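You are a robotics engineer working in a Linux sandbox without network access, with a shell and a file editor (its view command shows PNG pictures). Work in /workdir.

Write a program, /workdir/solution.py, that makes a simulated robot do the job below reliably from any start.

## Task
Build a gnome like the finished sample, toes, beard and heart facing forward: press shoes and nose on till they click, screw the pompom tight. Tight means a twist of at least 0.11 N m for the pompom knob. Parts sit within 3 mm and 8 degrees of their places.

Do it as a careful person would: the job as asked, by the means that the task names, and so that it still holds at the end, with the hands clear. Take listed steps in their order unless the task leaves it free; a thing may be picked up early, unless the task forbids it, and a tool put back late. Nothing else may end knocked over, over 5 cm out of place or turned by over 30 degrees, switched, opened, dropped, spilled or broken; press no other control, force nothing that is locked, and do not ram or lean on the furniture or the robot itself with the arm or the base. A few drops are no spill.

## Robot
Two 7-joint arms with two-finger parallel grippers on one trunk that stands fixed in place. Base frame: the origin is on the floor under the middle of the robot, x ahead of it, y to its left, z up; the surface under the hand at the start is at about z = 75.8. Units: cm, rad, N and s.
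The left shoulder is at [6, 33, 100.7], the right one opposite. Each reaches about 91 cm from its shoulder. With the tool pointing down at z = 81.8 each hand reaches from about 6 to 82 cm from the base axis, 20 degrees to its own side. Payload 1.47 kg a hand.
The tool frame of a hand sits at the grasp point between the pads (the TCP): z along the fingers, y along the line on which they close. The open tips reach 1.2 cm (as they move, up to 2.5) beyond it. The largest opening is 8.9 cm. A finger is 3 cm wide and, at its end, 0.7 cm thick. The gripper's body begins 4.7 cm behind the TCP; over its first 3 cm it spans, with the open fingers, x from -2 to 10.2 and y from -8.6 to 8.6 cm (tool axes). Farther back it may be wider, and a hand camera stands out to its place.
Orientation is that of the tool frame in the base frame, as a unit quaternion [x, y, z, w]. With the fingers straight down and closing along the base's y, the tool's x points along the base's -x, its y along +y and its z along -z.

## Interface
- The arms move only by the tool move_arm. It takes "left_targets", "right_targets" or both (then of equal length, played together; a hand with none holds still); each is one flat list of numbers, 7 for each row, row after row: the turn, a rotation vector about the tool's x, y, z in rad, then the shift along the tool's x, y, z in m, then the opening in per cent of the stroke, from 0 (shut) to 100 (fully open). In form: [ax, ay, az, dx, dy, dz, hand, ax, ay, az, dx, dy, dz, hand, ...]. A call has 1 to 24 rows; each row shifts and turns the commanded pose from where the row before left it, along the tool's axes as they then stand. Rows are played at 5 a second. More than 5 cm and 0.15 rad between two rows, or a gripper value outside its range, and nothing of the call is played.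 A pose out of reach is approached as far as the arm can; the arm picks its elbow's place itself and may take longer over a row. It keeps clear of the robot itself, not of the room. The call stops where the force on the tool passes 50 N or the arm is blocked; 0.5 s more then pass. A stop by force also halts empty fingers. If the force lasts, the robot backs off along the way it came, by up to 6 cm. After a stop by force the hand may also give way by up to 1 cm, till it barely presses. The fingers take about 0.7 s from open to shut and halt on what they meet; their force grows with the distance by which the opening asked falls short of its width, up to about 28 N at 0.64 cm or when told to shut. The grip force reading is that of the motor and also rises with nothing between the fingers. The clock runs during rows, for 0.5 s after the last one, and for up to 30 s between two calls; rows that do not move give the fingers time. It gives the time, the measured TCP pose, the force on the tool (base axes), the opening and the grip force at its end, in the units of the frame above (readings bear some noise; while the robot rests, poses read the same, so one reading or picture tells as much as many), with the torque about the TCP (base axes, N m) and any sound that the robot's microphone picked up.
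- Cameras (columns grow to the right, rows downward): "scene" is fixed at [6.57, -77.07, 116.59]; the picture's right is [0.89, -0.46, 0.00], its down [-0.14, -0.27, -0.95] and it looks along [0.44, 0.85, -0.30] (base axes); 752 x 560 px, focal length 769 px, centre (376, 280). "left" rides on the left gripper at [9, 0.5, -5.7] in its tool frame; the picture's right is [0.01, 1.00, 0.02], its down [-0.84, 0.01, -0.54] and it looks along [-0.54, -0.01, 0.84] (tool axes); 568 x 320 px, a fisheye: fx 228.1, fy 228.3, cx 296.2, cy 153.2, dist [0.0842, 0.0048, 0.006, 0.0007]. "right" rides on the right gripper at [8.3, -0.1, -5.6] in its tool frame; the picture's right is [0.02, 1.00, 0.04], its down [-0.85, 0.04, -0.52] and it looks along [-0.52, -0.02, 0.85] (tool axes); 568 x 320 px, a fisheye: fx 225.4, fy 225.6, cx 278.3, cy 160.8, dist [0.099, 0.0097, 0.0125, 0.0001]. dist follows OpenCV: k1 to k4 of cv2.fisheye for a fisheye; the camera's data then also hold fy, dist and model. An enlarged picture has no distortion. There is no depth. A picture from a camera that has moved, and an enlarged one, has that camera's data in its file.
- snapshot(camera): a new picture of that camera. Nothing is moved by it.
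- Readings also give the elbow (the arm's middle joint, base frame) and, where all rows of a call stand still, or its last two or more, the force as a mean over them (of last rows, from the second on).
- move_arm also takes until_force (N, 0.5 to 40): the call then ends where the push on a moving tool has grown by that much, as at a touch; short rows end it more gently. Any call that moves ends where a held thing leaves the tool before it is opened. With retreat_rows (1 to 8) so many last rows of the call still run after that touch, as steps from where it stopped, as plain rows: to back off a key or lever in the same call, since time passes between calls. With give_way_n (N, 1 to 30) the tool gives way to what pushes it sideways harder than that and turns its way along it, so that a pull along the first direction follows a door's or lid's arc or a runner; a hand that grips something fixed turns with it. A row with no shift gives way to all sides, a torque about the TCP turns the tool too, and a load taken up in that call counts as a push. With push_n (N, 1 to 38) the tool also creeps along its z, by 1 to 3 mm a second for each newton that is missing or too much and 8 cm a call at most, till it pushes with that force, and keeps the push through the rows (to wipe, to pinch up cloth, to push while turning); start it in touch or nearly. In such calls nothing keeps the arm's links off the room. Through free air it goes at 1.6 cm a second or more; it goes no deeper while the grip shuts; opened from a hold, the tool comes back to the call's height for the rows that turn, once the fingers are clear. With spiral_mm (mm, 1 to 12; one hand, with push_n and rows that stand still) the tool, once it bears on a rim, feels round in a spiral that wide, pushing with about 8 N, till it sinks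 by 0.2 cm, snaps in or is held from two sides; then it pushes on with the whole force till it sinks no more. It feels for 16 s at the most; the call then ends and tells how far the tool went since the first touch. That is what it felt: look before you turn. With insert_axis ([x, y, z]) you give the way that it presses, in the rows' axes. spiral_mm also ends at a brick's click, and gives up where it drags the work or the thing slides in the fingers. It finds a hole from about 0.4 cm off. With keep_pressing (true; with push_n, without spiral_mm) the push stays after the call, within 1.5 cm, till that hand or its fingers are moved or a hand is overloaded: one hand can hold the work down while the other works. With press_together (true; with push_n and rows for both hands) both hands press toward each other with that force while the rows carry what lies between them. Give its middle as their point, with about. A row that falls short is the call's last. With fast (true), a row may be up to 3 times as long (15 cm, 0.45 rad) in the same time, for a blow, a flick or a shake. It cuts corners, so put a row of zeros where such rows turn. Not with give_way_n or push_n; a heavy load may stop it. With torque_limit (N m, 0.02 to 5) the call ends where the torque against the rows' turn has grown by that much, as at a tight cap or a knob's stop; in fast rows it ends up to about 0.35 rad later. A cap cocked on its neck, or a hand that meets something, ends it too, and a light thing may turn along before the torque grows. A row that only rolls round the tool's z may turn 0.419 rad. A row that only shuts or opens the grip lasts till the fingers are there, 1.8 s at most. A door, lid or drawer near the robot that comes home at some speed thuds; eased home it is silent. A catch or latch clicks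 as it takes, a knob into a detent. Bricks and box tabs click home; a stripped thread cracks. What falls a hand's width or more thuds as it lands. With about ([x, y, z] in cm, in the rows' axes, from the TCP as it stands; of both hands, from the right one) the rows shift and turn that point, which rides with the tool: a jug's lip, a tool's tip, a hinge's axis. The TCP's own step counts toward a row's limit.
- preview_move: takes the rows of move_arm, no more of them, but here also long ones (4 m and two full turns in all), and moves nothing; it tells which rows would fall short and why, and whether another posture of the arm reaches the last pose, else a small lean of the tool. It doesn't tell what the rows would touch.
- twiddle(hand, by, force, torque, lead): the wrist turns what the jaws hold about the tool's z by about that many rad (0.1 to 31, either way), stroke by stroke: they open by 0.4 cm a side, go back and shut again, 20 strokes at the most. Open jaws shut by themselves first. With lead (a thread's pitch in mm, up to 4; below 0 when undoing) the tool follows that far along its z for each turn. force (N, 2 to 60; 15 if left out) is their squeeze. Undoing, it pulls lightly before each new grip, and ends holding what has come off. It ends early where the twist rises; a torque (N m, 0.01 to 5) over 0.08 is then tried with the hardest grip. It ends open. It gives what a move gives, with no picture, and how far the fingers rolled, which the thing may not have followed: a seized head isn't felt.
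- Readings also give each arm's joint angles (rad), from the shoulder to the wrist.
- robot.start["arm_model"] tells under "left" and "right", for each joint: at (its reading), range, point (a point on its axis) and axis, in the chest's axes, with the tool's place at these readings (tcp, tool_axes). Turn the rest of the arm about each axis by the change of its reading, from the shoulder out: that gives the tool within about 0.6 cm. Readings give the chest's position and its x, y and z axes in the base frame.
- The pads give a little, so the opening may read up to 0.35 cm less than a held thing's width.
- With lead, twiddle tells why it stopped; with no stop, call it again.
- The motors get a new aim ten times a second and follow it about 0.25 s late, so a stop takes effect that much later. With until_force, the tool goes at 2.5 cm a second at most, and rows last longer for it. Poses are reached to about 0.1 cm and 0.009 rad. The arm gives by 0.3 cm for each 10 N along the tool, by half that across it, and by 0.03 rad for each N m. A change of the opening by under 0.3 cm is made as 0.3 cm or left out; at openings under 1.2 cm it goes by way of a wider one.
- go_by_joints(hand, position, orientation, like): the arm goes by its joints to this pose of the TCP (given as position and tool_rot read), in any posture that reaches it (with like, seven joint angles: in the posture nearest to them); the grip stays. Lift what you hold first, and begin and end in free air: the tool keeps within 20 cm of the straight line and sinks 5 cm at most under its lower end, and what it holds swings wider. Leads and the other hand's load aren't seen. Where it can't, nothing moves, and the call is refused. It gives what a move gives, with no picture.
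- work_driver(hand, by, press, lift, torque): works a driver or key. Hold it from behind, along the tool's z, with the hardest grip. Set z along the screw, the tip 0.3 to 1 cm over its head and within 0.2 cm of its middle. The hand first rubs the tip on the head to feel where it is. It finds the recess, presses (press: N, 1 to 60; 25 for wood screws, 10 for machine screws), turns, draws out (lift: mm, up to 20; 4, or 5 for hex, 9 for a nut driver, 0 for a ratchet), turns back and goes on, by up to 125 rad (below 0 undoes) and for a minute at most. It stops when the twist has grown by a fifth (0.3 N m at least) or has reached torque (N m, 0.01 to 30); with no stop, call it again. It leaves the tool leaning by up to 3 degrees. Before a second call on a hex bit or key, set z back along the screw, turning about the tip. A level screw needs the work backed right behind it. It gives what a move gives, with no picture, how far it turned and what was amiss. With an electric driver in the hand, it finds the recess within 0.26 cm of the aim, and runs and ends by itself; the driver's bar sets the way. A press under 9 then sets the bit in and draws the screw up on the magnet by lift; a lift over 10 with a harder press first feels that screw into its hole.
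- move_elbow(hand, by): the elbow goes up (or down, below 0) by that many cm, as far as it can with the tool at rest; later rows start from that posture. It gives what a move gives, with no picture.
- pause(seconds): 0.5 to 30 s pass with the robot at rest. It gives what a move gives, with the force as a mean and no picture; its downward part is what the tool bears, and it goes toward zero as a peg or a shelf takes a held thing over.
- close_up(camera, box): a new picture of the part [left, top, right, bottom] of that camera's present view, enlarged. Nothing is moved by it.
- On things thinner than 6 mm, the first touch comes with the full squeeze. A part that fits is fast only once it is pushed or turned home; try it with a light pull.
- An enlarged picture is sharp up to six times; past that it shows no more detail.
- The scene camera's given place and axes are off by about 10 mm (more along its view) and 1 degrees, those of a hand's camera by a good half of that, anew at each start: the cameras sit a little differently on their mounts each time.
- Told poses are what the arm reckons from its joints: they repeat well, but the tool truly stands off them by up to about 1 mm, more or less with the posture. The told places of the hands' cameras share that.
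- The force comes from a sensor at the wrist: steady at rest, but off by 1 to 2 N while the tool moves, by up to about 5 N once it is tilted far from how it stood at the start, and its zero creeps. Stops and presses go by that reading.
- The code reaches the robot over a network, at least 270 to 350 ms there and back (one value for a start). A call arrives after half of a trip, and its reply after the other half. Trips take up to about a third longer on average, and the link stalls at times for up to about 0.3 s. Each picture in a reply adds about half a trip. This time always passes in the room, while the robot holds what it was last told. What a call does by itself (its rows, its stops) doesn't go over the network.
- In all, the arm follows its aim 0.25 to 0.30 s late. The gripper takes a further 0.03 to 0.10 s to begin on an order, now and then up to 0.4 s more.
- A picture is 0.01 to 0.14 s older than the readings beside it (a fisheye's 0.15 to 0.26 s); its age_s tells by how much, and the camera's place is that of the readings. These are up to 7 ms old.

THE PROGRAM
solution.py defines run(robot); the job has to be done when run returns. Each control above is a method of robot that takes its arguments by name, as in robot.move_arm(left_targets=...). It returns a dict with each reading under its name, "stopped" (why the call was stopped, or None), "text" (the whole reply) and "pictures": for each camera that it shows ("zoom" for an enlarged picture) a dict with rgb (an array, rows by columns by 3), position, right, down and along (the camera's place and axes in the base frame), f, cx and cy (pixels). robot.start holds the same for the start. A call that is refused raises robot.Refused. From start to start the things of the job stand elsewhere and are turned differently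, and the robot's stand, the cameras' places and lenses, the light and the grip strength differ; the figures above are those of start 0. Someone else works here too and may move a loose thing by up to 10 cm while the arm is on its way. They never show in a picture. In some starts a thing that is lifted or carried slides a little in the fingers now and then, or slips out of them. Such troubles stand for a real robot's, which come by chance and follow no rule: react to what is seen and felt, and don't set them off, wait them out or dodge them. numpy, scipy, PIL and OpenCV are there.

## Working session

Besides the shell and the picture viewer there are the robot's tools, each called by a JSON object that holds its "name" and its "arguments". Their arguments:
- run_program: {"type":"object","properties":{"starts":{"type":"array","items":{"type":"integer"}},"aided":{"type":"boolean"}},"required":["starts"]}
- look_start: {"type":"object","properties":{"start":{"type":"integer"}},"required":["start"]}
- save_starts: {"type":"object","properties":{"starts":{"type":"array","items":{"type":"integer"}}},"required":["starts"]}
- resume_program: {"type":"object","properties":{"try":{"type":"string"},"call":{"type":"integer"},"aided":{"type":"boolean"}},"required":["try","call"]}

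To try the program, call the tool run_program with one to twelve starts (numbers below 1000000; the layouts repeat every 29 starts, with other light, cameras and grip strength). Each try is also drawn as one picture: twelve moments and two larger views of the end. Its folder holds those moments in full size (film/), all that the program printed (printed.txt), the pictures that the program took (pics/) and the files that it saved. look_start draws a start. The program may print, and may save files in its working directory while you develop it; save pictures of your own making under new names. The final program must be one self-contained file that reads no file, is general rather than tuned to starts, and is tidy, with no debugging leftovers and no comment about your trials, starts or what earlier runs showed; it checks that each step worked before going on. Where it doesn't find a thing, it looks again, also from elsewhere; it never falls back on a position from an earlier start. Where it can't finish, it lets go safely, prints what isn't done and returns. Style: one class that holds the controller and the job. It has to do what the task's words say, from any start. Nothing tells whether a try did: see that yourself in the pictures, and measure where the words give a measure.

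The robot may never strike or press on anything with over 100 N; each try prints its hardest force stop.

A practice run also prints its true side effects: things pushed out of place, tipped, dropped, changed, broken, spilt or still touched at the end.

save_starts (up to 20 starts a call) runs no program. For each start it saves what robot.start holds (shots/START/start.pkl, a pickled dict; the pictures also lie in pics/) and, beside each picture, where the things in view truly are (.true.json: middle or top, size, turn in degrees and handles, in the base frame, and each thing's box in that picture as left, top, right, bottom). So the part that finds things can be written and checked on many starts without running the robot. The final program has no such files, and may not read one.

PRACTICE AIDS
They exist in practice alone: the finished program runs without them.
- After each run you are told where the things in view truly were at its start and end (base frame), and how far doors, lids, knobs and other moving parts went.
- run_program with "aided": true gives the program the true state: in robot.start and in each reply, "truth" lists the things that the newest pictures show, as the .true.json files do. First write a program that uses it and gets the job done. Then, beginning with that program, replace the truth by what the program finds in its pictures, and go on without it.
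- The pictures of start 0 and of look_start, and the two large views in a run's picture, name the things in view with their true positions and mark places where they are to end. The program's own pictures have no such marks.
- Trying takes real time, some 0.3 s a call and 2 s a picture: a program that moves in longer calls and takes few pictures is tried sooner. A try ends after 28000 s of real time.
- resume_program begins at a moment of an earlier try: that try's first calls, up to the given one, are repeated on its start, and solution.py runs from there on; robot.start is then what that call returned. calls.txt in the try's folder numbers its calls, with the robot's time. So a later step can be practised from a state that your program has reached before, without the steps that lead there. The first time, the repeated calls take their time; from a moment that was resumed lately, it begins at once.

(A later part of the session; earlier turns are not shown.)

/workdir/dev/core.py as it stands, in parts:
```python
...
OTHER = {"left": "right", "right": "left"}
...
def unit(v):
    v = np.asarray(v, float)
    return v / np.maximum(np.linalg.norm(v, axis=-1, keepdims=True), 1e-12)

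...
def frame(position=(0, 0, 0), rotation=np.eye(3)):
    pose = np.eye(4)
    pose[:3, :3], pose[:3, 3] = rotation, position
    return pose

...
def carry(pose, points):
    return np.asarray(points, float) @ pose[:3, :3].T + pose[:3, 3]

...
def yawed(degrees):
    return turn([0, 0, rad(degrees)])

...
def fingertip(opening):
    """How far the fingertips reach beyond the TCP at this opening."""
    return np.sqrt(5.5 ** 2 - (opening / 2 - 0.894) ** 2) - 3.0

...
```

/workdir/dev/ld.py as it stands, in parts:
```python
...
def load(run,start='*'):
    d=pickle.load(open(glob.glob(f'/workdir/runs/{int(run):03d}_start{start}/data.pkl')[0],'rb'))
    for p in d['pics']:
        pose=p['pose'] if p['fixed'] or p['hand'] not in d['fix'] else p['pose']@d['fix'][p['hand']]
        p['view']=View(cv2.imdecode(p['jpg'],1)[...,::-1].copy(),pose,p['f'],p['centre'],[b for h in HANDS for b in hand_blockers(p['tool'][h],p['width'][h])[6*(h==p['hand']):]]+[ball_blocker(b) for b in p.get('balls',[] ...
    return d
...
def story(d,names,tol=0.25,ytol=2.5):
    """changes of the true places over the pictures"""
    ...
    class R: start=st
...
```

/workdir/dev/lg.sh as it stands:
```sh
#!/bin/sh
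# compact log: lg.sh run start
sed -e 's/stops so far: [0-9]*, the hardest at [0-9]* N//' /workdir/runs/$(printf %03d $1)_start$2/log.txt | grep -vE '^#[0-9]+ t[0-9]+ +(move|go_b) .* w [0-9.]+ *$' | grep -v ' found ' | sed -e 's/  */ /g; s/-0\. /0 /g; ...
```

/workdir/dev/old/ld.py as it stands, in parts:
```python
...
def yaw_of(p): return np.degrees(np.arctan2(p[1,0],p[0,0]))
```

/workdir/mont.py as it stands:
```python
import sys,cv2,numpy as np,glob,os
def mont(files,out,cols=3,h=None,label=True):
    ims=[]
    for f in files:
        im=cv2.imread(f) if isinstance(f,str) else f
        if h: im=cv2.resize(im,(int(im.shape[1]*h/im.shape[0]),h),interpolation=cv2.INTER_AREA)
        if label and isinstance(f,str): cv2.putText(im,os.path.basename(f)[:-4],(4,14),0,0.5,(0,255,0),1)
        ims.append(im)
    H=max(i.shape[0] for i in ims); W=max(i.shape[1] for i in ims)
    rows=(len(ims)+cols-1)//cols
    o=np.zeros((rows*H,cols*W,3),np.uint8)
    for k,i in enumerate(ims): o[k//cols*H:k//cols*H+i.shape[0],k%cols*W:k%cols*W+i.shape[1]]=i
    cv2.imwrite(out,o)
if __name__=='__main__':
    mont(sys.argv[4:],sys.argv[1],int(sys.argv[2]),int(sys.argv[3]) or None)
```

```bash
cd /workdir/dev; ./lg.sh 26 316 | awk '{n=substr($1,2)+0} n>=745 && n<=1000' | cut -c1-150 | head -120
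```

```text
#755 t1233 feed 0.27:0 0.46:2 0.48:7 0.48:9 0.48:14 0.48:17 0.49:19
#756 t1236 spin 4.29 r [51.77 -18.15 100.45] F [2.2, -3.1, 3.2] tw 0.04 w 2.91
#761 t1246 grip r [51.68 -18.09 99.94] F [-0.6, -3.5, 0.6] tw 0.00 w 2.88 G 27.4 tilt -0
#762 t1251 spin 4.59 r [51.84 -18.26 99.82] F [1.7, -4.3, 2.6] tw 0.04 w 2.88
#769 t1263 grip r [51.74 -18.17 99.95] F [-1.4, -3.3, 0.4] tw 0.02 w 2.91 G 28.3 tilt 0
#770 t1266 spin 4.61 r [51.88 -18.19 99.92] F [2.1, -4.4, 2.8] tw 0.03 w 2.91
#776 t1277 grip r [51.8 -18.2 99.93] F [1.7, -2.9, -0.6] tw 0.02 w 2.91 G 28.0 tilt 0
#777 t1280 spin 4.61 r [51.91 -18.26 99.85] F [2.8, -4.0, 2.9] tw 0.02 w 2.91
#783 t1291 grip r [51.69 -18.22 99.92] F [-0.4, -3.5, 0.3] tw 0.02 w 2.88 G 28.1 tilt 0
#784 t1292 move r [51.85 -18.05 99.86] F [2.0, -0.7, -0.4] tw 0.01 w 2.88 stopped in row 3 (left hand): the force on the tool passed its limit at 50 N
#784 t1292 spin 4.60 r [51.85 -18.05 99.86] F [2.0, -0.7, -0.4] tw 0.01 w 2.88
#789 t1298 feed 0.00:4 0.00:8 0.01:12 0.01:16 0.02:20
#790 t1299 spin 0.07 r [51.86 -18.07 99.88] F [1.9, -2.1, -0.7] tw 0.02 w 2.88
#791 t1300 spin 0.07 r [51.87 -18.08 99.87] F [3.0, -1.7, -0.6] tw 0.03 w 2.88
#792 t1301 spin 0.07 r [51.87 -18.07 99.87] F [2.5, -1.1, -0.4] tw 0.01 w 2.88
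#793 t1302 spin 0.07 r [51.87 -18.08 99.87] F [2.2, -1.2, -0.6] tw 0.02 w 2.88
#794 t1303 spin 0.07 r [51.88 -18.1 99.87] F [2.8, -1.5, -0.8] tw 0.03 w 2.88
#795 t1304 spin 0.07 r [51.86 -18.06 99.89] F [3.2, -2.4, -0.7] tw 0.04 w 2.88
#796 t1305 spin 0.07 r [51.89 -18.08 99.88] F [3.5, -1.1, -0.7] tw 0.03 w 2.88
#797 t1306 spin 0.07 r [51.92 -18.08 99.88] F [3.1, -1.3, -0.2] tw 0.04 w 2.88
#798 t1307 spin 0.07 r [51.91 -18.07 99.89] F [2.8, -1.4, -0.6] tw 0.05 w 2.88
#799 t1308 spin 0.07 r [51.93 -18.07 99.89] F [3.2, -1.2, -0.6] tw 0.03 w 2.88
#800 t1312 spin 2.94 r [51.87 -18.18 99.94] F [1.4, -4.3, 3.3] tw 0.03 w 2.88
#807 t1324 grip r [51.78 -18.17 99.93] F [1.3, -3.0, -0.1] tw 0.02 w 2.91 G 28.1 tilt 0
#808 t1329 spin 4.59 r [51.83 -18.22 99.83] F [2.2, -3.8, 2.1] tw 0.02 w 2.91
#814 t1339 grip r [51.7 -18.17 99.92] F [-0.5, -3.0, 1.0] tw 0.03 w 2.91 G 27.9 tilt 0
#815 t1344 spin 4.60 r [51.81 -18.17 99.84] F [1.9, -3.6, 3.4] tw 0.02 w 2.88
#821 t1355 grip r [51.71 -18.19 99.97] F [-0.2, -3.1, 0.6] tw 0.02 w 2.91 G 28.1 tilt 0
#822 t1360 spin 4.60 r [51.89 -18.25 99.89] F [2.3, -4.0, 3.0] tw 0.02 w 2.91
#823 t1362 move r [51.89 -18.29 99.9] F [0.8, -0.4, -0.2] tw 0.01 w 4.28 stopped in row 1 (left hand): the force on the tool passed its limit at 50 N 
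#825 t1365 !! stopped in row 1 (left hand): the force on the tool passed its limit at 50 N (the readings are from after the stop); the commanded pose 
#865 t1431 tour left edge 70 table 76.91
#898 t1483 tour right edge 63 table 76.91
#898 t1483 fit118 base None [52. -18.49 76.88] 172.9 d [-0.42 0.32 0.03] [0.2 0 -0.1] sup 0.66 len 491 err [0.2 0.2 0] -0
#898 t1483 fit119 sample None [63.48 23.14 76.85] 168.6 d [-0.01 -0.01 0] [0 0 0.] sup 0.87 len 210 
#898 t1483 fit120 pompom base [51.98 -18.53 97.08] -24.5 d [-0.12 -0.09 -0.65] [0 0 0.] sup 0.96 len 47 err [0 0 -0.]
#898 t1483 == pompom
#906 t1498 fit121 pompom base [52. -18.52 97.07] -159.5 d [-0.02 -0.01 -0.01] [0 0 -0.] sup 1.00 len 19 err [0 0 -0.]
#910 t1504 grip r [51.97 -18.56 99.97] F [0.8, -1.2, -0.3] tw 0.02 w 2.91 G 27.4 tilt 0
#911 t1504 fit122 pompom right [52. -18.53 97.07] -159.3 d [0 0.01 0] [0 0 0.2] sup 0.95 len 7 err [0 0 -0.]
#923 t1524 feed 0.34:0 0.49:2 0.50:7 0.50:10 0.50:12 0.50:16 0.51:20
#924 t1527 move r [51.94 -18.52 99.86] F [-0.5, 0.0, 1.1] tw -0.00 w 2.91 stopped in row 5 (right hand): the torque grew by the amount asked; the comm
#924 t1527 spin 1.94 r [51.94 -18.52 99.86] F [-0.5, 0.0, 1.1] tw -0.00 w 2.91
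#929 t1532 feed 0.01:3 0.01:7 0.02:11 0.02:15 0.02:18
#930 t1533 spin 0.07 r [51.98 -18.54 99.86] F [3.1, -0.4, -0.2] tw 0.08 w 2.88
#931 t1534 spin 0.07 r [51.98 -18.5 99.86] F [3.3, -0.6, -0.3] tw 0.13 w 2.88
#932 t1535 spin 0.07 r [51.99 -18.54 99.86] F [2.4, -0.2, -0.5] tw 0.16 w 2.88
#933 t1536 spin 0.07 r [51.99 -18.52 99.86] F [3.3, -0.8, -0.1] tw 0.17 w 2.88
#934 t1538 spin 0.07 r [51.99 -18.49 99.88] F [2.2, 0.0, -0.4] tw 0.11 w 2.88
#935 t1539 spin 0.07 r [51.99 -18.51 99.88] F [2.0, -0.9, -0.4] tw 0.21 w 2.88
#936 t1540 spin 0.07 r [52. -18.5 99.88] F [3.5, -0.9, 0.0] tw 0.28 w 2.91
#944 t1556 inspect
#955 t1579 fit123 base None [52.63 -17.3 76.84] 174.2 d [-0.48 -1.25 -0.04] [0 -0.1 1.4] sup 0.65 len 255 err [0.2 0.2 0] 1
#955 t1579 fit124 hat base [52.65 -17.3 88.28] -80.6 d [-0.01 -0.01 0.04] [0 0 0.] sup 0.93 len 56 err [0 0 0.1]
#955 t1579 fit125 body base [52.66 -17.3 78.95] 114.5 d [0 -0.02 -0.09] [0 0 0.] sup 0.93 len 16 err [0.1 0 -0.1]
#955 t1579 fit126 beard base [52.67 -17.32 85.65] 164.9 d [-0.02 0.01 0.01] [-0.1 -0.1 -9.3] sup 0.77 len 69 err [0 0 0.] -0
#955 t1579 fit127 nose beard [49.7 -16.52 87.12] 137.3 d [-0.02 0.01 0] [0 0 0.] sup 0.90 len 14 err [0 0 0.]
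#955 t1579 fit128 heart base [50.99 -22.86 77.53] 166.1 d [0.06 0.09 0.04] [2.8 -0.5 -7.8] sup 0.89 len 39 err [0 0 0.1] -180
#955 t1579 fit129 pompom base [52.62 -17.39 97.01] -158.0 d [0.09 0.05 -0.03] [0 0 0.] sup 0.97 len 19 err [0 0 0.]
#955 t1579 fit130 shoe1 base [47.84 -18.84 79.02] 172.2 d [0.02 0.01 -0.03] [0 0 -0.5] sup 0.85 len 28 err [0 0 -0.] 0
#955 t1579 fit131 shoe2 base [48.3 -14.86 79.02] 171.2 d [-0.04 0 -0.03] [0 0 -0.6] sup 0.88 len 29 err [0 0 -0.] 0
#955 t1579 == beard
#963 t1600 fit132 beard base [52.69 -17.47 85.48] 47.3 d [-0.06 0.15 -0.17] [-0.7 0.5 -117.6] sup 0.62 len 4 err [1. 0.1 -0.2] -118
#964 t1606 move r [53.42 -16.79 103.24] F [1.5, -1.4, -0.8] tw -0.00 w 6.45 right hand out of reach, approached as far as the arm can: row 15 (row 15:
#966 t1614 move r [53.36 -16.86 88.98] F [0.9, -1.1, -0.1] tw 0.00 w 6.45 stopped in row 1 (right hand): the force on the tool changed by as much as w
#970 t1620 grip r [54.39 -16.89 88.48] F [2.8, -0.7, -0.7] tw -0.01 w 5.77 G 27.6 tilt 46
#971 t1620 fit133 beard right [52.7 -17.51 85.49] 50.5 d [-0.01 -0.04 0.01] [0.2 -0.3 3.2] sup 0.20 len 48 err [1.1 0.2 -0.2] -116
#971 t1620 !! the beard is not in the hand as it should be
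#973 t1624 move r [54.36 -16.89 91.85] F [1.3, -1.2, -4.6] tw -0.01 w 5.77 right hand out of reach, approached as far as the arm can: row 4 (row 4: th
#973 t1624 -- set down beard
#973 t1624 !! clear no clear way for the right arm
#973 t1624 -- set down beard
#973 t1624 !! clear no clear way for the right arm
#973 t1624 -- set down beard
#973 t1624 !! clear no clear way for the right arm
#973 t1624 -- set down beard
#973 t1624 !! clear no clear way for the right arm
#973 t1624 -- set down beard
#973 t1624 !! clear no clear way for the right arm
#973 t1624 -- set down beard
#973 t1624 !! clear no clear way for the right arm
#973 t1624 -- set down beard
#973 t1624 !! clear no clear way for the right arm
#973 t1624 -- set down beard
#973 t1624 !! clear no clear way for the right arm
#973 t1624 -- set down beard
#973 t1624 !! clear no clear way for the right arm
#973 t1624 -- set down beard
#973 t1624 !! clear no clear way for the right arm
#973 t1624 -- set down beard
#973 t1624 !! clear no clear way for the right arm
#973 t1624 -- set down beard
#973 t1624 !! clear no clear way for the right arm
#973 t1624 end
```

```bash
cd /workdir/dev; export OMP_NUM_THREADS=1; cat > /tmp/a.py <<'E'
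exec(open('ld.py').read())
d=load(26,316)
for n,c,arg,r in d['log']:
    if 744<=n<=786 or 815<=n<=826 or 920<=n<=945:
        h=arg.get('hand') or ('left' if 'left_targets' in arg else 'right')
        print(n,'t%.0f'%r['t'],c[:4],h[0],'L',r['left_position'],r['left_contact_force'],'R',r['right_position'],r['right_contact_force'],(r['stopped'] or '')[:40])
story(d,['base','beard','heart'])
E
python /tmp/a.py; cat ../runs/026_start316/printed.txt | cut -c1-400 | head
```

```text
744 t1217 go_b l L [42.57, 16.9, 104.42] [-0.5, 0.0, -0.3] R [51.71, -18.1, 100.61] [0.6, -2.4, 2.5] 
745 t1219 go_b l L [49.66, 1.74, 101.33] [-0.4, 0.3, 0.2] R [51.71, -18.1, 100.6] [0.8, -2.3, 2.7] 
746 t1221 go_b l L [49.39, -5.97, 89.69] [-0.6, 0.1, 0.0] R [51.72, -18.1, 100.6] [0.9, -2.1, 2.7] 
747 t1222 go_b l L [47.52, -8.35, 86.45] [-0.2, -0.3, 0.0] R [51.72, -18.09, 100.6] [0.8, -2.0, 2.6] 
748 t1226 move l L [49.19, -12.25, 82.2] [-0.6, 0.2, 0.1] R [51.72, -18.08, 100.6] [1.0, -2.1, 2.5] 
749 t1227 move l L [49.2, -12.26, 81.93] [-0.4, 0.1, 0.1] R [51.72, -18.08, 100.6] [0.9, -2.0, 2.9] 
750 t1228 move l L [49.17, -12.26, 81.74] [-1.1, 0.4, 1.9] R [51.71, -18.07, 100.59] [1.0, -1.9, 2.5] 
751 t1229 move l L [49.17, -12.25, 81.72] [-2.7, 1.9, 7.1] R [51.74, -17.99, 100.62] [2.4, -0.1, 2.1] 
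752 t1230 move l L [49.18, -12.26, 81.72] [-2.2, 1.4, 9.0] R [51.75, -18.01, 100.61] [3.2, 0.2, 1.9] 
753 t1231 move l L [49.2, -12.3, 81.72] [-3.7, 2.6, 14.0] R [51.75, -18.05, 100.56] [3.1, -1.9, 2.2] 
754 t1232 move l L [49.2, -12.3, 81.72] [-2.5, 1.9, 17.0] R [51.74, -18.07, 100.56] [2.9, -2.9, 1.9] 
755 t1233 move l L [49.19, -12.3, 81.71] [-2.3, 1.8, 19.0] R [51.74, -18.08, 100.55] [3.9, -1.1, 0.5] 
756 t1236 move r L [49.2, -12.31, 81.71] [-3.6, 2.7, 20.8] R [51.77, -18.15, 100.45] [2.2, -3.1, 3.2] 
757 t1239 move r L [49.18, -12.31, 81.69] [-3.5, 1.6, 19.7] R [51.74, -18.15, 100.45] [0.9, -0.2, -1.0] 
758 t1243 move r L [49.11, -12.24, 81.71] [-4.5, 2.9, 21.2] R [51.64, -18.03, 100.32] [0.5, -0.5, -0.8] 
759 t1244 move r L [49.08, -12.22, 81.71] [-6.4, 3.9, 22.5] R [51.58, -17.84, 99.77] [0.7, -0.4, -0.7] 
760 t1245 move r L [49.08, -12.23, 81.71] [-5.8, 4.3, 22.1] R [51.69, -17.99, 99.92] [0.5, -0.5, -0.5] 
761 t1246 move r L [49.08, -12.23, 81.72] [-5.6, 4.0, 22.4] R [51.68, -18.09, 99.94] [-0.6, -3.5, 0.6] 
762 t1251 move r L [49.1, -12.27, 81.72] [-5.3, 3.5, 21.9] R [51.84, -18.26, 99.82] [1.7, -4.3, 2.6] 
763 t1253 move r L [49.09, -12.26, 81.71] [-7.8, 5.8, 25.7] R [51.78, -18.33, 99.85] [0.6, -0.3, -0.9] 
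764 t1257 move r L [49.01, -12.24, 81.71] [-7.7, 6.2, 25.1] R [51.73, -17.98, 99.49] [1.3, -0.3, -1.0] 
765 t1258 move r L [48.99, -12.24, 81.71] [-5.9, 4.1, 20.9] R [51.55, -17.75, 99.66] [0.8, -0.3, -0.7] 
766 t1259 move r L [48.98, -12.22, 81.71] [-8.0, 5.7, 24.1] R [51.72, -17.94, 99.83] [0.7, -0.4, -1.0] 
767 t1260 move r L [48.98, -12.22, 81.71] [-6.1, 2.8, 17.8] R [51.67, -18.0, 99.84] [0.8, -0.3, -0.9] 
768 t1262 move r L [48.97, -12.21, 81.71] [-6.4, 4.7, 23.3] R [51.76, -18.0, 99.89] [0.7, -0.3, -1.1] 
769 t1263 move r L [48.98, -12.25, 81.72] [-7.1, 4.7, 22.8] R [51.74, -18.17, 99.95] [-1.4, -3.3, 0.4] 
770 t1266 move r L [49.01, -12.28, 81.73] [-6.4, 4.6, 22.9] R [51.88, -18.19, 99.92] [2.1, -4.4, 2.8] 
771 t1268 move r L [49.01, -12.29, 81.71] [-5.0, 2.8, 19.9] R [51.9, -18.24, 99.91] [1.1, -0.3, -0.9] 
772 t1272 move r L [48.96, -12.24, 81.71] [-11.4, 8.9, 29.0] R [51.75, -17.97, 99.66] [0.6, -0.7, -1.0] 
773 t1273 move r L [48.95, -12.2, 81.7] [-2.8, 0.6, 14.6] R [51.58, -17.77, 99.6] [0.5, -0.4, -0.6] 
774 t1274 move r L [48.95, -12.2, 81.7] [-5.6, 3.0, 17.9] R [51.65, -18.0, 99.83] [1.1, -0.2, -1.2] 
775 t1275 move r L [48.94, -12.2, 81.7] [-7.1, 4.4, 22.1] R [51.71, -17.98, 99.91] [0.9, -0.4, -0.9] 
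776 t1277 move r L [48.95, -12.2, 81.72] [-8.1, 5.4, 23.3] R [51.8, -18.2, 99.93] [1.7, -2.9, -0.6] 
777 t1280 move r L [48.97, -12.22, 81.72] [-7.9, 5.3, 23.6] R [51.91, -18.26, 99.85] [2.8, -4.0, 2.9] 
778 t1282 move r L [48.97, -12.23, 81.7] [-5.7, 3.3, 20.8] R [51.98, -18.33, 99.83] [0.8, -0.3, -0.8] 
779 t1286 move r L [48.93, -12.18, 81.7] [-11.6, 8.9, 28.5] R [51.76, -18.03, 99.58] [0.5, -0.5, -0.6] 
780 t1287 move r L [48.93, -12.18, 81.7] [-6.7, 4.4, 20.9] R [51.49, -17.75, 99.72] [0.6, -0.7, -1.0] 
781 t1288 move r L [48.93, -12.18, 81.7] [-8.1, 6.1, 23.0] R [51.73, -17.89, 99.79] [0.8, -0.3, -0.7] 
782 t1289 move r L [48.92, -12.17, 81.7] [-12.0, 9.9, 29.9] R [51.71, -18.02, 99.86] [0.9, -0.4, -1.0] 
783 t1291 move r L [48.93, -12.17, 81.72] [-8.4, 6.1, 23.9] R [51.69, -18.22, 99.92] [-0.4, -3.5, 0.3] 
784 t1292 move r L [48.93, -12.16, 81.72] [-1.2, 0.7, 1.6] R [51.85, -18.05, 99.86] [2.0, -0.7, -0.4] stopped in row 3 (left hand): the force 
785 t1294 move l L [48.99, -12.22, 81.72] [-2.5, 2.1, 5.6] R [51.85, -18.09, 99.87] [1.7, -1.5, -0.6] 
786 t1294 move l L [48.98, -12.22, 81.72] [-4.1, 3.7, 10.0] R [51.84, -18.08, 99.88] [1.9, -1.9, -0.6] 
815 t1344 move r L [48.87, -12.19, 81.74] [-6.3, 5.1, 22.1] R [51.81, -18.17, 99.84] [1.9, -3.6, 3.4] 
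816 t1346 move r L [48.88, -12.23, 81.7] [-5.1, 4.1, 21.1] R [51.75, -18.27, 99.86] [0.9, -0.6, -0.2] 
817 t1350 move r L [48.86, -12.23, 81.71] [-7.3, 5.5, 22.9] R [51.67, -17.99, 99.57] [0.8, -0.5, -0.6] 
818 t1351 move r L [48.86, -12.23, 81.71] [-4.9, 2.8, 18.6] R [51.6, -17.81, 99.66] [0.3, -0.4, -0.4] 
819 t1352 move r L [48.86, -12.23, 81.71] [-5.6, 3.9, 19.8] R [51.65, -17.98, 99.76] [0.7, -0.3, -0.2] 
820 t1353 move r L [48.86, -12.23, 81.71] [-2.5, 1.0, 15.6] R [51.72, -18.02, 99.95] [0.7, -0.5, -0.6] 
821 t1355 move r L [48.86, -12.21, 81.73] [-5.9, 4.6, 21.7] R [51.71, -18.19, 99.97] [-0.2, -3.1, 0.6] 
822 t1360 move r L [48.86, -12.2, 81.74] [-5.7, 4.6, 21.5] R [51.89, -18.25, 99.89] [2.3, -4.0, 3.0] 
823 t1362 move r L [48.85, -12.18, 81.73] [-1.0, 0.3, 0.8] R [51.89, -18.29, 99.9] [0.8, -0.4, -0.2] stopped in row 1 (left hand): the force 
824 t1364 move r L [48.86, -12.22, 81.73] [-0.7, 0.5, 0.9] R [51.88, -18.29, 99.9] [0.8, -0.4, -0.2] 
825 t1365 move r L [48.86, -12.23, 81.73] [-0.5, 0.1, 0.5] R [51.86, -18.29, 103.26] [0.6, 0.0, -0.7] 
826 t1368 move l L [47.57, -8.58, 86.37] [-0.3, 0.0, 0.1] R [51.86, -18.29, 103.27] [0.6, 0.0, -0.7] 
920 t1521 move l L [55.78, -13.44, 81.75] [-2.4, 2.8, 10.2] R [51.97, -18.57, 99.96] [1.5, -1.3, -0.3] 
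921 t1522 move l L [55.77, -13.43, 81.75] [-0.6, 1.7, 11.9] R [51.97, -18.57, 99.96] [1.8, -1.5, -0.4] 
922 t1523 move l L [55.77, -13.43, 81.75] [-2.5, 3.8, 16.0] R [51.97, -18.57, 99.96] [2.0, -1.7, -0.2] 
923 t1524 move l L [55.77, -13.42, 81.74] [-2.8, 3.7, 19.8] R [51.97, -18.57, 99.96] [2.5, -1.7, -0.4] 
924 t1527 move r L [55.74, -13.4, 81.76] [-0.3, 0.8, 1.5] R [51.94, -18.52, 99.86] [-0.5, 0.0, 1.1] stopped in row 5 (right hand): the torqu
925 t1528 move l L [55.79, -13.43, 81.75] [-1.3, 1.5, 4.7] R [51.97, -18.53, 99.86] [1.0, 1.2, 0.1] 
926 t1529 move l L [55.82, -13.46, 81.75] [-2.7, 3.1, 8.6] R [51.98, -18.56, 99.86] [2.0, 0.8, 0.2] 
927 t1530 move l L [55.82, -13.46, 81.74] [-4.0, 3.6, 12.6] R [51.98, -18.57, 99.86] [2.7, 0.1, 0.2] 
928 t1531 move l L [55.81, -13.45, 81.74] [-3.2, 3.6, 16.4] R [51.98, -18.57, 99.86] [2.8, 0.0, 0.2] 
929 t1532 move l L [55.81, -13.44, 81.74] [-3.4, 3.2, 19.6] R [51.98, -18.57, 99.86] [1.0, -0.9, 0.2] 
930 t1533 move r L [55.81, -13.44, 81.74] [-3.6, 3.4, 19.9] R [51.98, -18.54, 99.86] [3.1, -0.4, -0.2] 
931 t1534 move r L [55.81, -13.44, 81.74] [-3.6, 3.3, 19.9] R [51.98, -18.5, 99.86] [3.3, -0.6, -0.3] 
932 t1535 move r L [55.81, -13.44, 81.74] [-3.7, 3.4, 20.1] R [51.99, -18.54, 99.86] [2.4, -0.2, -0.5] 
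933 t1536 move r L [55.81, -13.44, 81.74] [-3.7, 3.5, 19.9] R [51.99, -18.52, 99.86] [3.3, -0.8, -0.1] 
934 t1538 move r L [55.81, -13.44, 81.74] [-3.4, 3.3, 19.7] R [51.99, -18.49, 99.88] [2.2, 0.0, -0.4] 
935 t1539 move r L [55.81, -13.44, 81.74] [-3.5, 3.3, 19.9] R [51.99, -18.51, 99.88] [2.0, -0.9, -0.4] 
936 t1540 move r L [55.81, -13.44, 81.74] [-3.7, 3.4, 20.0] R [52.0, -18.5, 99.88] [3.5, -0.9, 0.0] 
937 t1541 move r L [55.81, -13.44, 81.74] [-3.5, 3.2, 19.7] R [51.98, -18.59, 99.91] [0.8, -0.9, -0.3] 
938 t1542 move r L [55.81, -13.44, 81.74] [-3.6, 3.5, 20.0] R [51.95, -18.59, 103.26] [0.9, -1.1, -0.5] 
939 t1545 move l L [58.45, -10.0, 86.46] [-0.1, 0.2, -0.6] R [52.03, -18.54, 103.29] [1.1, -1.0, -0.2] 
940 t1548 go_b l L [59.66, 11.98, 101.35] [-0.2, -0.1, -0.3] R [52.03, -18.55, 103.28] [0.9, -1.4, -0.2] 
941 t1550 go_b l L [48.45, 32.34, 110.89] [-0.1, 0.0, -0.5] R [52.03, -18.53, 103.28] [1.1, -1.2, -0.1] 
942 t1552 go_b l L [29.96, 43.95, 112.83] [-0.4, -0.3, -0.7] R [52.03, -18.53, 103.28] [0.7, -1.1, -0.7] 
943 t1555 go_b r L [29.99, 43.9, 112.88] [-0.5, -0.3, -0.6] R [43.6, -35.2, 109.95] [0.8, -1.0, -0.2] 
944 t1556 go_b r L [30.03, 43.89, 112.92] [-0.6, -0.2, -0.5] R [30.09, -43.97, 112.88] [0.5, -0.6, -0.5] 
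945 t1559 move r L [30.02, 43.91, 112.92] [-0.7, -0.4, -0.7] R [30.01, -43.99, 112.93] [0.8, -1.1, -0.2] 
#11  base[51.9, -18.1, 87.6] -99 beard[59.0, 9.0, 82.8] -104 heart[43.5, -1.9, 77.4] 149
#297  base[51.7, -18.3, 87.6] -98
#406  beard[59.0, 9.1, 89.8] -104
#409  beard[44.6, -3.0, 85.8] -26
#473  beard[59.1, 9.1, 91.7] -106
#494  beard[59.1, 9.0, 82.8] -103
#516  beard[59.1, 9.0, 89.7] -103
#522  beard[51.2, -17.9, 99.6] -97
#530  beard[51.3, -18.0, 98.2] -97
#542  beard[51.2, -18.0, 85.5] -97
#559  beard[51.1, -18.0, 84.8] -97
#587  heart[43.5, -1.9, 84.4] 149
#592  heart[50.1, -23.5, 89.6] 79
#594  heart[49.6, -26.5, 89.6] 79
#596  heart[50.0, -23.5, 89.5] 79
#603  heart[50.0, -23.5, 85.9] 80
#617  heart[50.0, -23.6, 84.3] 81
#643  heart[50.0, -23.5, 83.4] 82
#836  base[51.8, -18.6, 87.6] -97 beard[51.5, -18.3, 84.8] -106 heart[50.1, -24.2, 83.4] 75
#949  base[52.5, -17.5, 87.6] -97 beard[52.1, -17.2, 84.8] -105 heart[51.1, -22.6, 83.4] 76
#971  heart[51.2, -23.0, 83.4] 76
shoe1: missed the shoe
pompom: stopped in row 1 (left hand): the force on the tool passed its limit at 50 N (the readings are from after the stop); the commanded pose is now the measured one
beard: the beard is not in the hand as it should be
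beard: no clear way for the right arm
beard: no clear way for the right arm
beard: no clear way for the right arm
beard: no clear way for the right arm
beard: no clear way for the right arm
beard: no clear way for the right arm
beard: no clear way for the right arm
```

```bash
cd /workdir/dev; export OMP_NUM_THREADS=1; cat > /tmp/a.py <<'E'
import pickle,glob,numpy as np
from scipy.spatial.transform import Rotation
np.set_printoptions(suppress=True,precision=1,linewidth=200)
exec(open('ld.py').read())
for f in sorted(glob.glob('/workdir/runs/0[12]*_start*/data.pkl')):
    try: d=pickle.load(open(f,'rb'))
    except Exception as e: continue
    L=d['log']; ks=[k for k,(n,c,a,r) in enumerate(L) if 'torque_limit' in a]
    if not ks: continue
    h='left' if 'left_targets' in L[ks[0]][2] else 'right'; o=OTHER[h]
    F=np.array([r[o+'_contact_force'] for n,c,a,r in L[ks[0]:ks[-1]] if h+'_targets' in a and r[o+'_contact_force'][2]>5])
    if not len(F): print(f[14:27],'unsteadied'); continue
    r=L[ks[0]][3]; R=Rotation.from_quat(r[o+'_tool_rot']).as_matrix(); rod=np.array(r[h+'_position'])
    T=frame(r[o+'_position'],R); cs=carry(T,np.array([[-1.5,0,fingertip(0)],[1.5,0,fingertip(0)]])); c=cs[cs[:,2].argmin()]
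    out=unit((c-rod)[:2])
    print(f[14:27],o[0],'n',len(F),'mean',F.mean(0),'sd',F.std(0),'r %.1f'%np.linalg.norm((c-rod)[:2]),'tilt %.0f'%np.degrees(np.arcsin(-R[2,0])),'lean-in %.2f'%(-R[:2,2]@out))
E
python /tmp/a.py
```

```text
011_start0/da r n 55 mean [-1.63 -5.63 18.82] sd [1.96 1.88 2.43] r 5.4 tilt -46 lean-in 0.51
013_start292/ r n 71 mean [-8.21 -0.97 24.6 ] sd [0.29 0.34 0.22] r 5.7 tilt -45 lean-in 0.70
013_start295/ l n 61 mean [-5.68  1.91 16.67] sd [0.24 0.7  0.31] r 5.7 tilt -45 lean-in 0.71
013_start296/ r n 57 mean [-7.71 -0.02 18.99] sd [0.31 0.3  0.42] r 5.7 tilt -46 lean-in 0.71
013_start297/ l n 73 mean [-2.25  1.12 17.72] sd [2.23 1.32 1.88] r 5.7 tilt -45 lean-in 0.71
013_start299/ l n 60 mean [-6.57  3.92 21.02] sd [0.87 0.89 0.6 ] r 5.7 tilt -46 lean-in 0.71
017_start303/ l n 61 mean [-4.55  1.73 15.22] sd [0.68 0.7  0.33] r 5.6 tilt -46 lean-in 0.54
017_start305/ r n 57 mean [-5.57 -2.02 19.21] sd [0.69 0.73 0.55] r 5.6 tilt -45 lean-in 0.71
017_start306/ l n 61 mean [-5.32  2.58 18.97] sd [0.75 0.5  0.46] r 5.6 tilt -45 lean-in 0.71
017_start307/ r n 59 mean [-6.08 -2.4  18.04] sd [0.46 0.51 0.26] r 5.6 tilt -45 lean-in 0.71
017_start309/ l n 56 mean [-0.89  3.07 18.49] sd [0.99 0.62 0.63] r 5.6 tilt -46 lean-in 0.52
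026_start315/ l n 59 mean [-1.56  1.77 16.37] sd [0.76 0.74 0.5 ] r 5.7 tilt -46 lean-in 0.72
026_start316/ l n 61 mean [-5.6   4.13 21.28] sd [2.06 1.72 2.84] r 5.7 tilt -46 lean-in 0.72
026_start317/ l n 55 mean [-2.45  3.04 17.91] sd [0.22 0.21 0.22] r 5.6 tilt -45 lean-in 0.71
026_start341/ l n 58 mean [-0.48  1.29 16.46] sd [1.03 0.78 0.42] r 5.7 tilt -46 lean-in 0.72
026_start343/ l n 57 mean [-2.8   2.54 17.86] sd [0.24 0.39 0.13] r 5.6 tilt -45 lean-in 0.71
```

View /workdir/runs/026_start316/film.png

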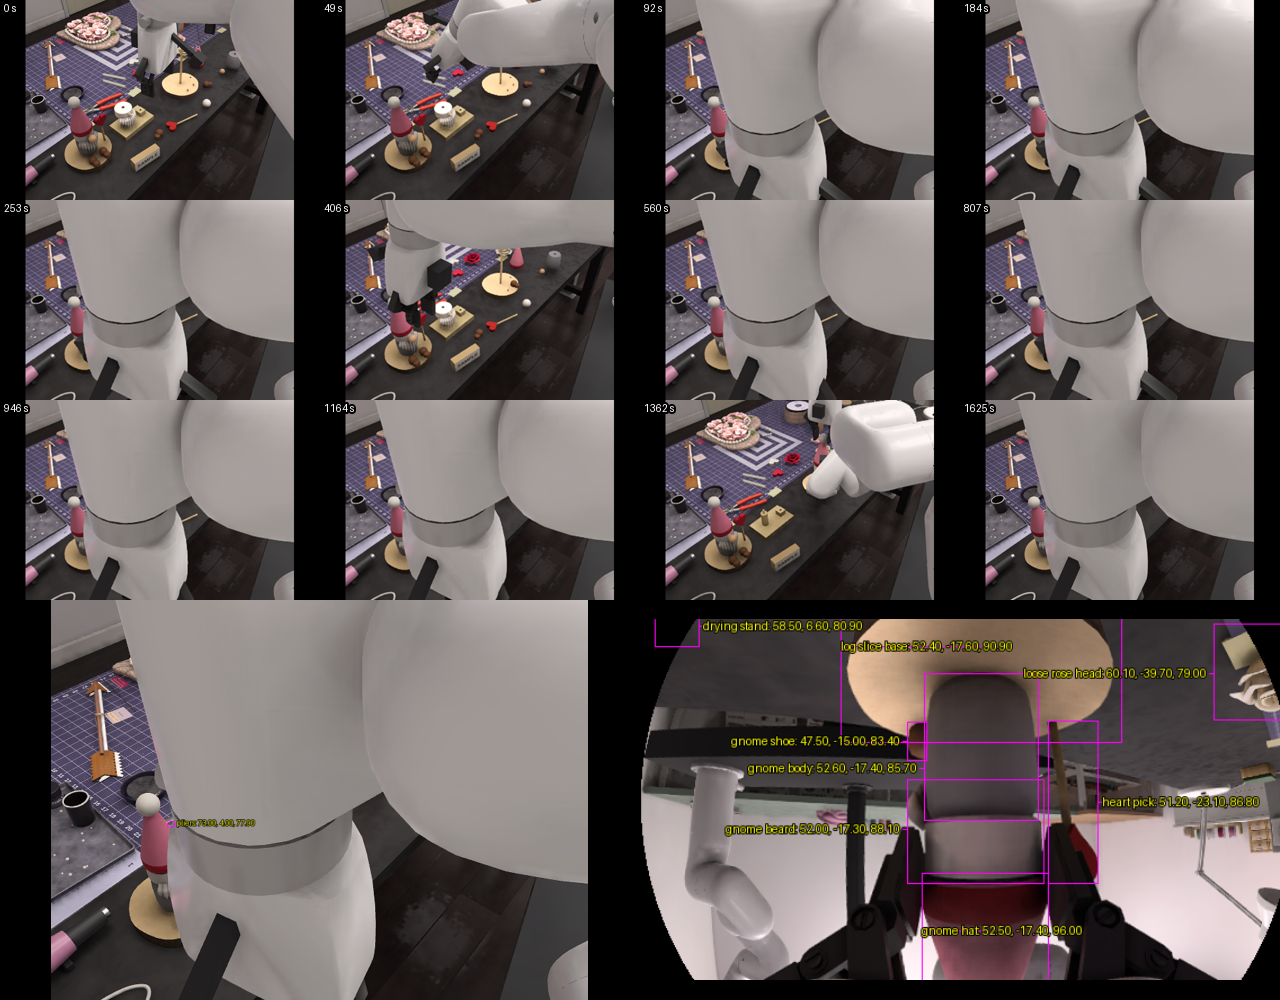

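```bash
cd /workdir/dev; cat mini.py; cat x4.py; cat drop.py; sed -n 745,758p ../runs/026_start316/calls.txt | cut -c1-120; ./lg.sh 26 340 | awk '{n=substr($1,2)+0} n>=60' | cut -c1-150 | grep -vE 'fit[0-9]+ (hat|body|sample)' | head -70
```

```text
import numpy as np
from scipy.spatial.transform import Rotation
np.set_printoptions(suppress=True,linewidth=200,precision=2)
class M:
    def __init__(s,robot,h): s.r=robot; s.h=h; s.st=robot.start
    def go(s,rows,tag='',quiet=False,**o):
        s.st=r=s.r.move_arm(**{s.h+'_targets':[float(v) for row in rows for v in row]},**o)
        if not quiet: s.show(tag)
        return r
    def show(s,tag):
        r,h=s.st,s.h
        extra=[l[:150] for l in r['text'].split('\n') if l.strip() and not l.startswith(('t:','left_','right_','chest','left joints','right joints'))]
        print(tag,'t%.0f'%r['t'],r[h+'_position'],'q7 %.2f'%r[h+'_joint angles'][6],'F',r[h+'_contact_force'],'T',r[h+'_ft_torque'],'w',r[h+'_grip_width'],*extra)
    def truth(s,*names):
        T=s.r.snapshot(camera='scene').get('truth') or []
        print('   ',[(t['name'][-6:],t['centre'],t['yaw']) for t in T if any(n in t['name'] for n in names)])
def go(c):
    c.drops={'beard+':'mid','hat':'mid'}; c.build()
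BASES={0: [54.8, -3.2], 1: [55.2, -9.2], 2: [42.3, -12.8], 3: [52.0, 0.5], 4: [38.9, -27.7], 5: [53.3, -4.3], 6: [44.8, -19.9], 7: [51.3, 3.9], 8: [64.4, -5.0], 9: [57.8, -3.1], 10: [67.7, 6.3], 11: [67.9, -11.4], 12: [56.0, -4.2], 13: [60.2, 0.6], 14: [46.1, -14.2], 15: [57.3, -0.9], 16: [47.9, 3.0], 17: [53.6, -6.9], 18: [37.9, -10.2], 19: [40.2, -8.3], 20: [48.9, 6.8], 21: [43.8, -9.0], 22: [62.7, -1.2], 23: [49.9, -1.4], 24: [48.4, -11.6], 25: [52.4, -14.2], 26: [51.8, -18.1], 27: [50.0, -6.0], 28: [56.6, 6.3]}

class Drop(Dev):
    """opens the fingers on the way, as a slip would"""
    most=9
    def __init__(self,robot):
        super().__init__(robot); b=truth_poses(robot.start['truth'])['base'][:2,3]
        self.drops=dict(DROPS.get(min(BASES,key=lambda s:np.linalg.norm(b-BASES[s])),{})); self.rng=np.random.default_rng(int(b[0]*100))
    def slip(self,hand,when):
        for name in self.load(hand)[:1]:
            key=name+'+'*('nose' in self.load(hand)[1:])
            if self.drops.get(key)==when:
                del self.drops[key]; self.say('-- DROP',key,when,self.pose(name)[:3,3])
                if when=='tilt': self.move(hand,shifted(self.aim[hand],8*UP)@frame(rotation=turn([.5,-.3,0])))
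                w=min(100,100*(self.width(hand)+2)/FULL)
                self.call('move_arm',**{hand+'_targets':[0,0,0,0,0,0,w]*2+[0,0,0,0,0,0,0]*2}); self.check_grips()
    def travel(self,hand,goal,posture=None):
        self.slip(hand,'lift'); self.slip(hand,'tilt'); super().travel(hand,goal,posture); self.slip(hand,'end')
    def hop(self,hand,pose,joints):
        if self.load(hand) and self.drops.get(self.load(hand)[0]+'+'*('nose' in self.load(hand)[1:]))=='mid':
            q=(self.joints(hand)+joints)/2; super().hop(hand,forward(self.arm[hand],q)[0][0],q); self.slip(hand,'mid')
        super().hop(hand,pose,joints)
def run(robot):
    c=Drop(robot)
    try: c.build()
    except SystemError as e: print(e)
    finally: c.say('end'); c.save()
745 1218.9 s go_by_joints
746 1221.1 s go_by_joints
747 1222.5 s go_by_joints
748 1225.7 s move_arm
749 1226.7 s move_arm
750 1227.8 s move_arm
751 1228.8 s move_arm
752 1229.9 s move_arm
753 1231.0 s move_arm
754 1232.0 s move_arm
755 1233.1 s move_arm
756 1236.5 s move_arm
757 1239.2 s move_arm
758 1242.6 s move_arm
#76 t129 tour right edge 53 table 75.91
#76 t129 == shoe1
#85 t172 fit0 shoe1 None [32.62 -6.33 75.99] -22.7 d [-0.03 0.05 0.13] [0 0 -0.9] sup 0.99 len 30 err [0 -0.1 0] 0
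#92 t183 grip l [32.92 -6.35 78.93] F [0.0, 0.2, -0.4] tw -0.01 w 2.49 G 27.8 tilt -7
#93 t183 fit1 shoe1 left [32.65 -6.29 76.] -23.2 d [0.02 0.05 0.02] [0 0.1 -0.6] sup 1.00 len 9 err [0 0 0.1] -0
#98 t192 fit2 shoe1 left [47.1 -5.62 83.94] 18.3 d [-0.05 0 -0.06] [-0.5 1.3 -4.6] sup 0.92 len 9 err [0 0 0.1] 2
#103 t197 fit3 base None [43.63 -9.19 76.02] 22.4 d [-0.06 0.04 0.19] [-0.1 -0.1 -0.7] sup 0.89 len 46 err [-0.2 -0.2 0.1] -1
#107 t202 fit4 shoe1 left [47.11 -5.61 79.92] 20.9 d [0.01 0.02 0.02] [0 0.4 -1.6] sup 0.94 len 12 err [0 0 0.1] 1
#107 t202 fit5 base None [43.65 -9.2 76.02] 22.4 d [0.01 -0.02 0] [0 0 -0.] sup 1.00 len 1 err [-0.2 -0.2 0.1] -1
#116 t213 feed 0.13:0 0.35:0 0.53:1 0.73:-0 0.92:0 h 0.25
#117 t213 fit6 shoe1 left [47.16 -5.63 78.47] 22.1 d [-0.03 0.01 -0.01] [0.1 -0.1 -0.1] sup 0.98 len 9 err [0.1 -0.1 0] 0
#125 t222 feed 0.18:1 0.19:4 0.20:7 0.21:9 0.22:11 0.26:14 0.29:16 h -0.03
#133 t232 fit7 shoe1 base [47.15 -5.65 78.3] 22.6 d [0 -0.06 0.07] [0 0 0.2] sup 0.99 len 28 err [0.1 -0.1 0] -0
#144 t245 move l [46.17 -6.31 82.76] F [-2.9, 2.8, 16.6] tw 0.06 w 0.0 heard: snap
#144 t245 feed 0.32:-0 0.51:2 0.53:7 0.54:11 0.55:14 0.65:17
#149 t255 inspect
#161 t276 fit8 base None [43.63 -9.2 75.92] 22.5 d [-0.02 0.01 -0.1] [-0.1 0.1 0] sup 0.95 len 80 err [-0.2 -0.2 0] -1
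#161 t276 fit9 shoe1 base [47.1 -5.6 78.1] 22.0 d [-0.01 0 0] [0 0 -0.5] sup 0.92 len 26 err [0 -0.1 0] -0
#161 t276 == shoe2
#172 t294 fit10 shoe2 None [38.96 -28.8 76.] 135.0 d [0.05 -0.04 0.11] [0 0 -0.2] sup 1.00 len 28 err [0 0 0.1] -0
#176 t301 grip l [38.42 -28.25 79.02] F [0.2, 0.6, -0.3] tw -0.01 w 2.44 G 27.9 tilt 21
#177 t301 fit11 shoe2 left [38.97 -28.79 76.01] 134.9 d [0 -0.01 0.01] [0 0 -0.] sup 0.91 len 10 err [0 0 0.1] -0
#179 t305 fit12 base None [43.63 -9.2 75.92] 22.5 d [0 0 0.] [0 0 0.] sup 0.00 len 0 err [-0.2 -0.2 0] -1
#181 t305 !! the hat is not where it was
#181 t305 -- set down shoe2
#184 t317 fit15 shoe2 left [29.03 -2.02 83.21] -43.6 d [-0.02 0.03 -0.06] [0.7 -0.3 1.6] sup 0.96 len 10 err [0 0 0.1] 1
#197 t333 feed 0.18:-0 0.41:-0 0.63:-0 0.89:-0 1.21:-0 1.36:-0 1.59:-0 1.70:3 h -2.16
#235 t394 tour left edge 52 table 75.91
#266 t439 tour right edge 53 table 75.91
#266 t439 fit16 base None [43.67 -9.26 75.84] 22.6 d [0.02 -0.06 -0.07] [-0.1 0 0.1] sup 0.85 len 156 err [-0.1 -0.2 0] -0
#266 t439 fit20 beard None [44.46 21.95 82.75] -155.6 d [0 -0.02 -0.01] [0 -0.1 -0.1] sup 0.77 len 188 err [0.1 0 0] 0
#266 t439 fit21 heart None [44.8 3.87 76.47] -133.5 d [0.12 0.01 0.01] [0 -0.3 0.9] sup 0.94 len 137 err [-0.1 0 0] 74
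#266 t439 fit22 pompom None [29.44 9.25 75.9] 0.0 d [-0.02 -0.02 -0.05] [0 0 0.] sup 0.97 len 47 err [0 -0.1 0]
#266 t439 fit23 nose None [35.5 -23.59 75.98] -0.0 d [0 0 0.03] [0 0 0.] sup 1.00 len 34 err [0 -0.1 0.1]
#266 t439 fit24 shoe2 None [28.48 -1.67 75.88] -45.9 d [0.05 -0.11 -0.06] [0 0 -1.] sup 0.88 len 70 err [0 -0.1 -0.1] 1
#287 t473 -- examine25 hat [36.2 -34.8 78.9] True [36.2 -35.1 80.4] tilt 1 true [([36.2, -35.1, 80.3], 0)]
#287 t473 == shoe2
#297 t494 fit26 shoe2 None [28.55 -1.6 75.96] -46.6 d [-0.01 0.1 0.07] [0 0 -0.7] sup 0.98 len 27 err [0.1 -0.1 0] 0
#301 t501 grip l [29.08 -2.1 79.01] F [0.6, 1.0, 0.0] tw 0.01 w 2.44 G 28.0 tilt 21
#302 t501 fit27 shoe2 left [28.57 -1.58 75.96] -47.0 d [0 0.03 0] [0 0 -0.4] sup 0.86 len 10 err [0 -0.1 0] -0
#307 t514 fit28 shoe2 left [48.63 -9.36 84.05] 20.2 d [-0.05 -0.02 -0.02] [-0.8 0.7 -2.4] sup 0.98 len 10 err [0 0 0.1] 1
#312 t520 fit29 base None [43.68 -9.18 75.98] 22.6 d [0.04 0.06 0.14] [-0.1 0 0] sup 0.83 len 61 err [-0.1 -0.2 0.1] -0
#316 t524 fit30 shoe2 left [48.67 -9.28 79.84] 22.8 d [-0.07 0.01 0] [0.3 0.2 0.3] sup 0.98 len 17 err [0 0 0.1] 1
#316 t524 fit31 base None [43.69 -9.16 75.98] 22.6 d [0.01 0.02 0] [0 0 -0.] sup 0.93 len 1 err [-0.1 -0.2 0.1] -0
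#322 t532 feed 0.21:-0 0.36:-0 0.56:-0 0.78:-0 0.98:0 h 0.21
#323 t532 fit32 shoe2 left [48.7 -9.22 78.38] 21.7 d [0 0 -0.01] [-0.2 0.6 -0.7] sup 0.94 len 10 err [0 0 0.] 1
#331 t541 feed 0.09:2 0.09:5 0.09:7 0.10:10 0.11:13 0.20:14 0.33:15 h -0.11
#339 t550 fit33 shoe2 base [48.74 -9.09 78.32] 20.5 d [0.1 0.12 0.14] [0 0 -2.] sup 0.98 len 27 err [0.1 0 0.1] -0
#348 t562 move l [48.39 -9.39 83.01] F [-1.0, 1.9, 14.8] tw 0.04 w 0.0 heard: snap
#348 t562 feed 0.34:0 0.44:3 0.44:6 0.45:9 0.47:13 0.58:15
#352 t570 inspect
#364 t590 fit34 base None [43.61 -9.12 75.9] 23.3 d [-0.05 0.06 -0.08] [-0.1 0 0.7] sup 0.87 len 100 err [-0.1 -0.2 0] 0
#364 t590 fit35 shoe1 base [47.04 -5.46 78.09] 22.5 d [-0.01 0.01 0] [0 0 -0.3] sup 0.94 len 26 err [-0.1 0 -0.1] -1
#364 t590 fit36 shoe2 base [48.63 -9.14 78.1] 16.9 d [0 -0.01 0] [0 0 -6.4] sup 0.92 len 26 err [0 0 -0.1] -0
#364 t590 == body
#381 t619 grip r [28.08 -13.14 80.58] F [-0.1, -0.2, 0.6] tw -0.00 w 5.51 G 27.8 tilt 42
#384 t623 fit39 base None [43.7 -9.14 75.94] 23.3 d [0.07 -0.04 0.04] [0 0 -0.] sup 0.95 len 39 err [0 -0.2 0.1] 0
#394 t635 fit42 base None [43.57 -9.13 75.96] 22.9 d [-0.04 0.02 0.06] [0 0.1 -0.4] sup 0.98 len 40 err [-0.1 -0.2 0.1] -0
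#398 t638 fit44 base None [43.59 -9.09 75.95] 22.9 d [0.04 0.02 -0.01] [0 0 0.] sup 0.98 len 5 err [-0.1 -0.2 0.1] -0
#405 t647 feed 0.24:0 0.38:-0 0.61:0 0.86:0 0.97:0 h 18.53
#409 t658 feed 0.21:0 0.31:0 0.39:4 h 0.30
#414 t669 inspect
#426 t690 fit45 base None [43.65 -9.1 75.91] 23.2 d [0.05 -0.03 -0.05] [0 0 0.2] sup 0.92 len 127 err [-0.1 -0.1 0] 0
#426 t690 fit47 shoe1 base [47.07 -5.47 78.11] 22.6 d [-0.03 0 0.01] [0 0 0.2] sup 0.93 len 26 err [0 0 -0.] -0
#426 t690 fit48 shoe2 base [48.67 -9.13 78.12] 16.8 d [0 0 0.02] [0 0 -0.] sup 0.92 len 26 err [0 0 -0.] -0
#426 t690 == nose
#435 t710 fit49 beard None [44.46 21.95 82.75] -156.2 d [0.01 -0.01 0] [0 0 -0.5] sup 0.93 len 47 err [0 0 0.] -0
#442 t722 grip l [44.44 21.95 85.43] F [1.1, 0.8, -0.1] tw 0.01 w 5.6 G 28.1 tilt 0
#443 t722 fit50 beard left [44.43 21.98 82.76] -156.0 d [0.01 -0.03 0.01] [0 -0.1 0.2] sup 0.97 len 13 err [0 0.1 0] 0
#445 t727 fit51 base None [43.61 -9.13 75.87] 23.2 d [-0.05 -0.01 -0.04] [0 0 0.1] sup 0.91 len 72 err [-0.2 -0.1 0] 0
```

```bash
cd /workdir/dev; export OMP_NUM_THREADS=1; cat > /tmp/a.py <<'E'
exec(open('ld.py').read())
for f in sorted(glob.glob('/workdir/runs/0[12][34567]_start*/data.pkl')):
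    try: d=pickle.load(open(f,'rb'))
    except Exception as e: continue
    for nm in ('shoe1','shoe2'):
        o=[]
        for k,ft in enumerate(d['fits']):
            if ft['name']!=nm or 'spread' not in ft: continue
            p=d['pics'][ft['idx'][0]]; h=p['hand']; T=p['tool'][h]; P=ft['fit'][0]
            if np.linalg.norm(T[:3,3]-P[:3,3])<4 and abs(p['width'][h]-2.47)<.1:
                tr=[t for t in p['truth'] or [] if t['name']=='gnome shoe' and 'size' in t]
                if not tr: continue
                t=min(tr,key=lambda t:np.linalg.norm(P[:3,3]-t['centre']))
                y=yaw_of(T@frame(rotation=yawed(90)))-90
                o.append('%.0f'%((t['yaw']-90-y+90)%180-90)); tilt=np.degrees(np.arcsin(-T[2,0]))
        if o: print(f[14:27],nm[-1],'tilt %.0f'%tilt,' '.join(o))
E
python /tmp/a.py | column -c 200
```

```text
bash: column: command not found
Exception ignored on flushing sys.stdout:
BrokenPipeError: [Errno 32] Broken pipe
```

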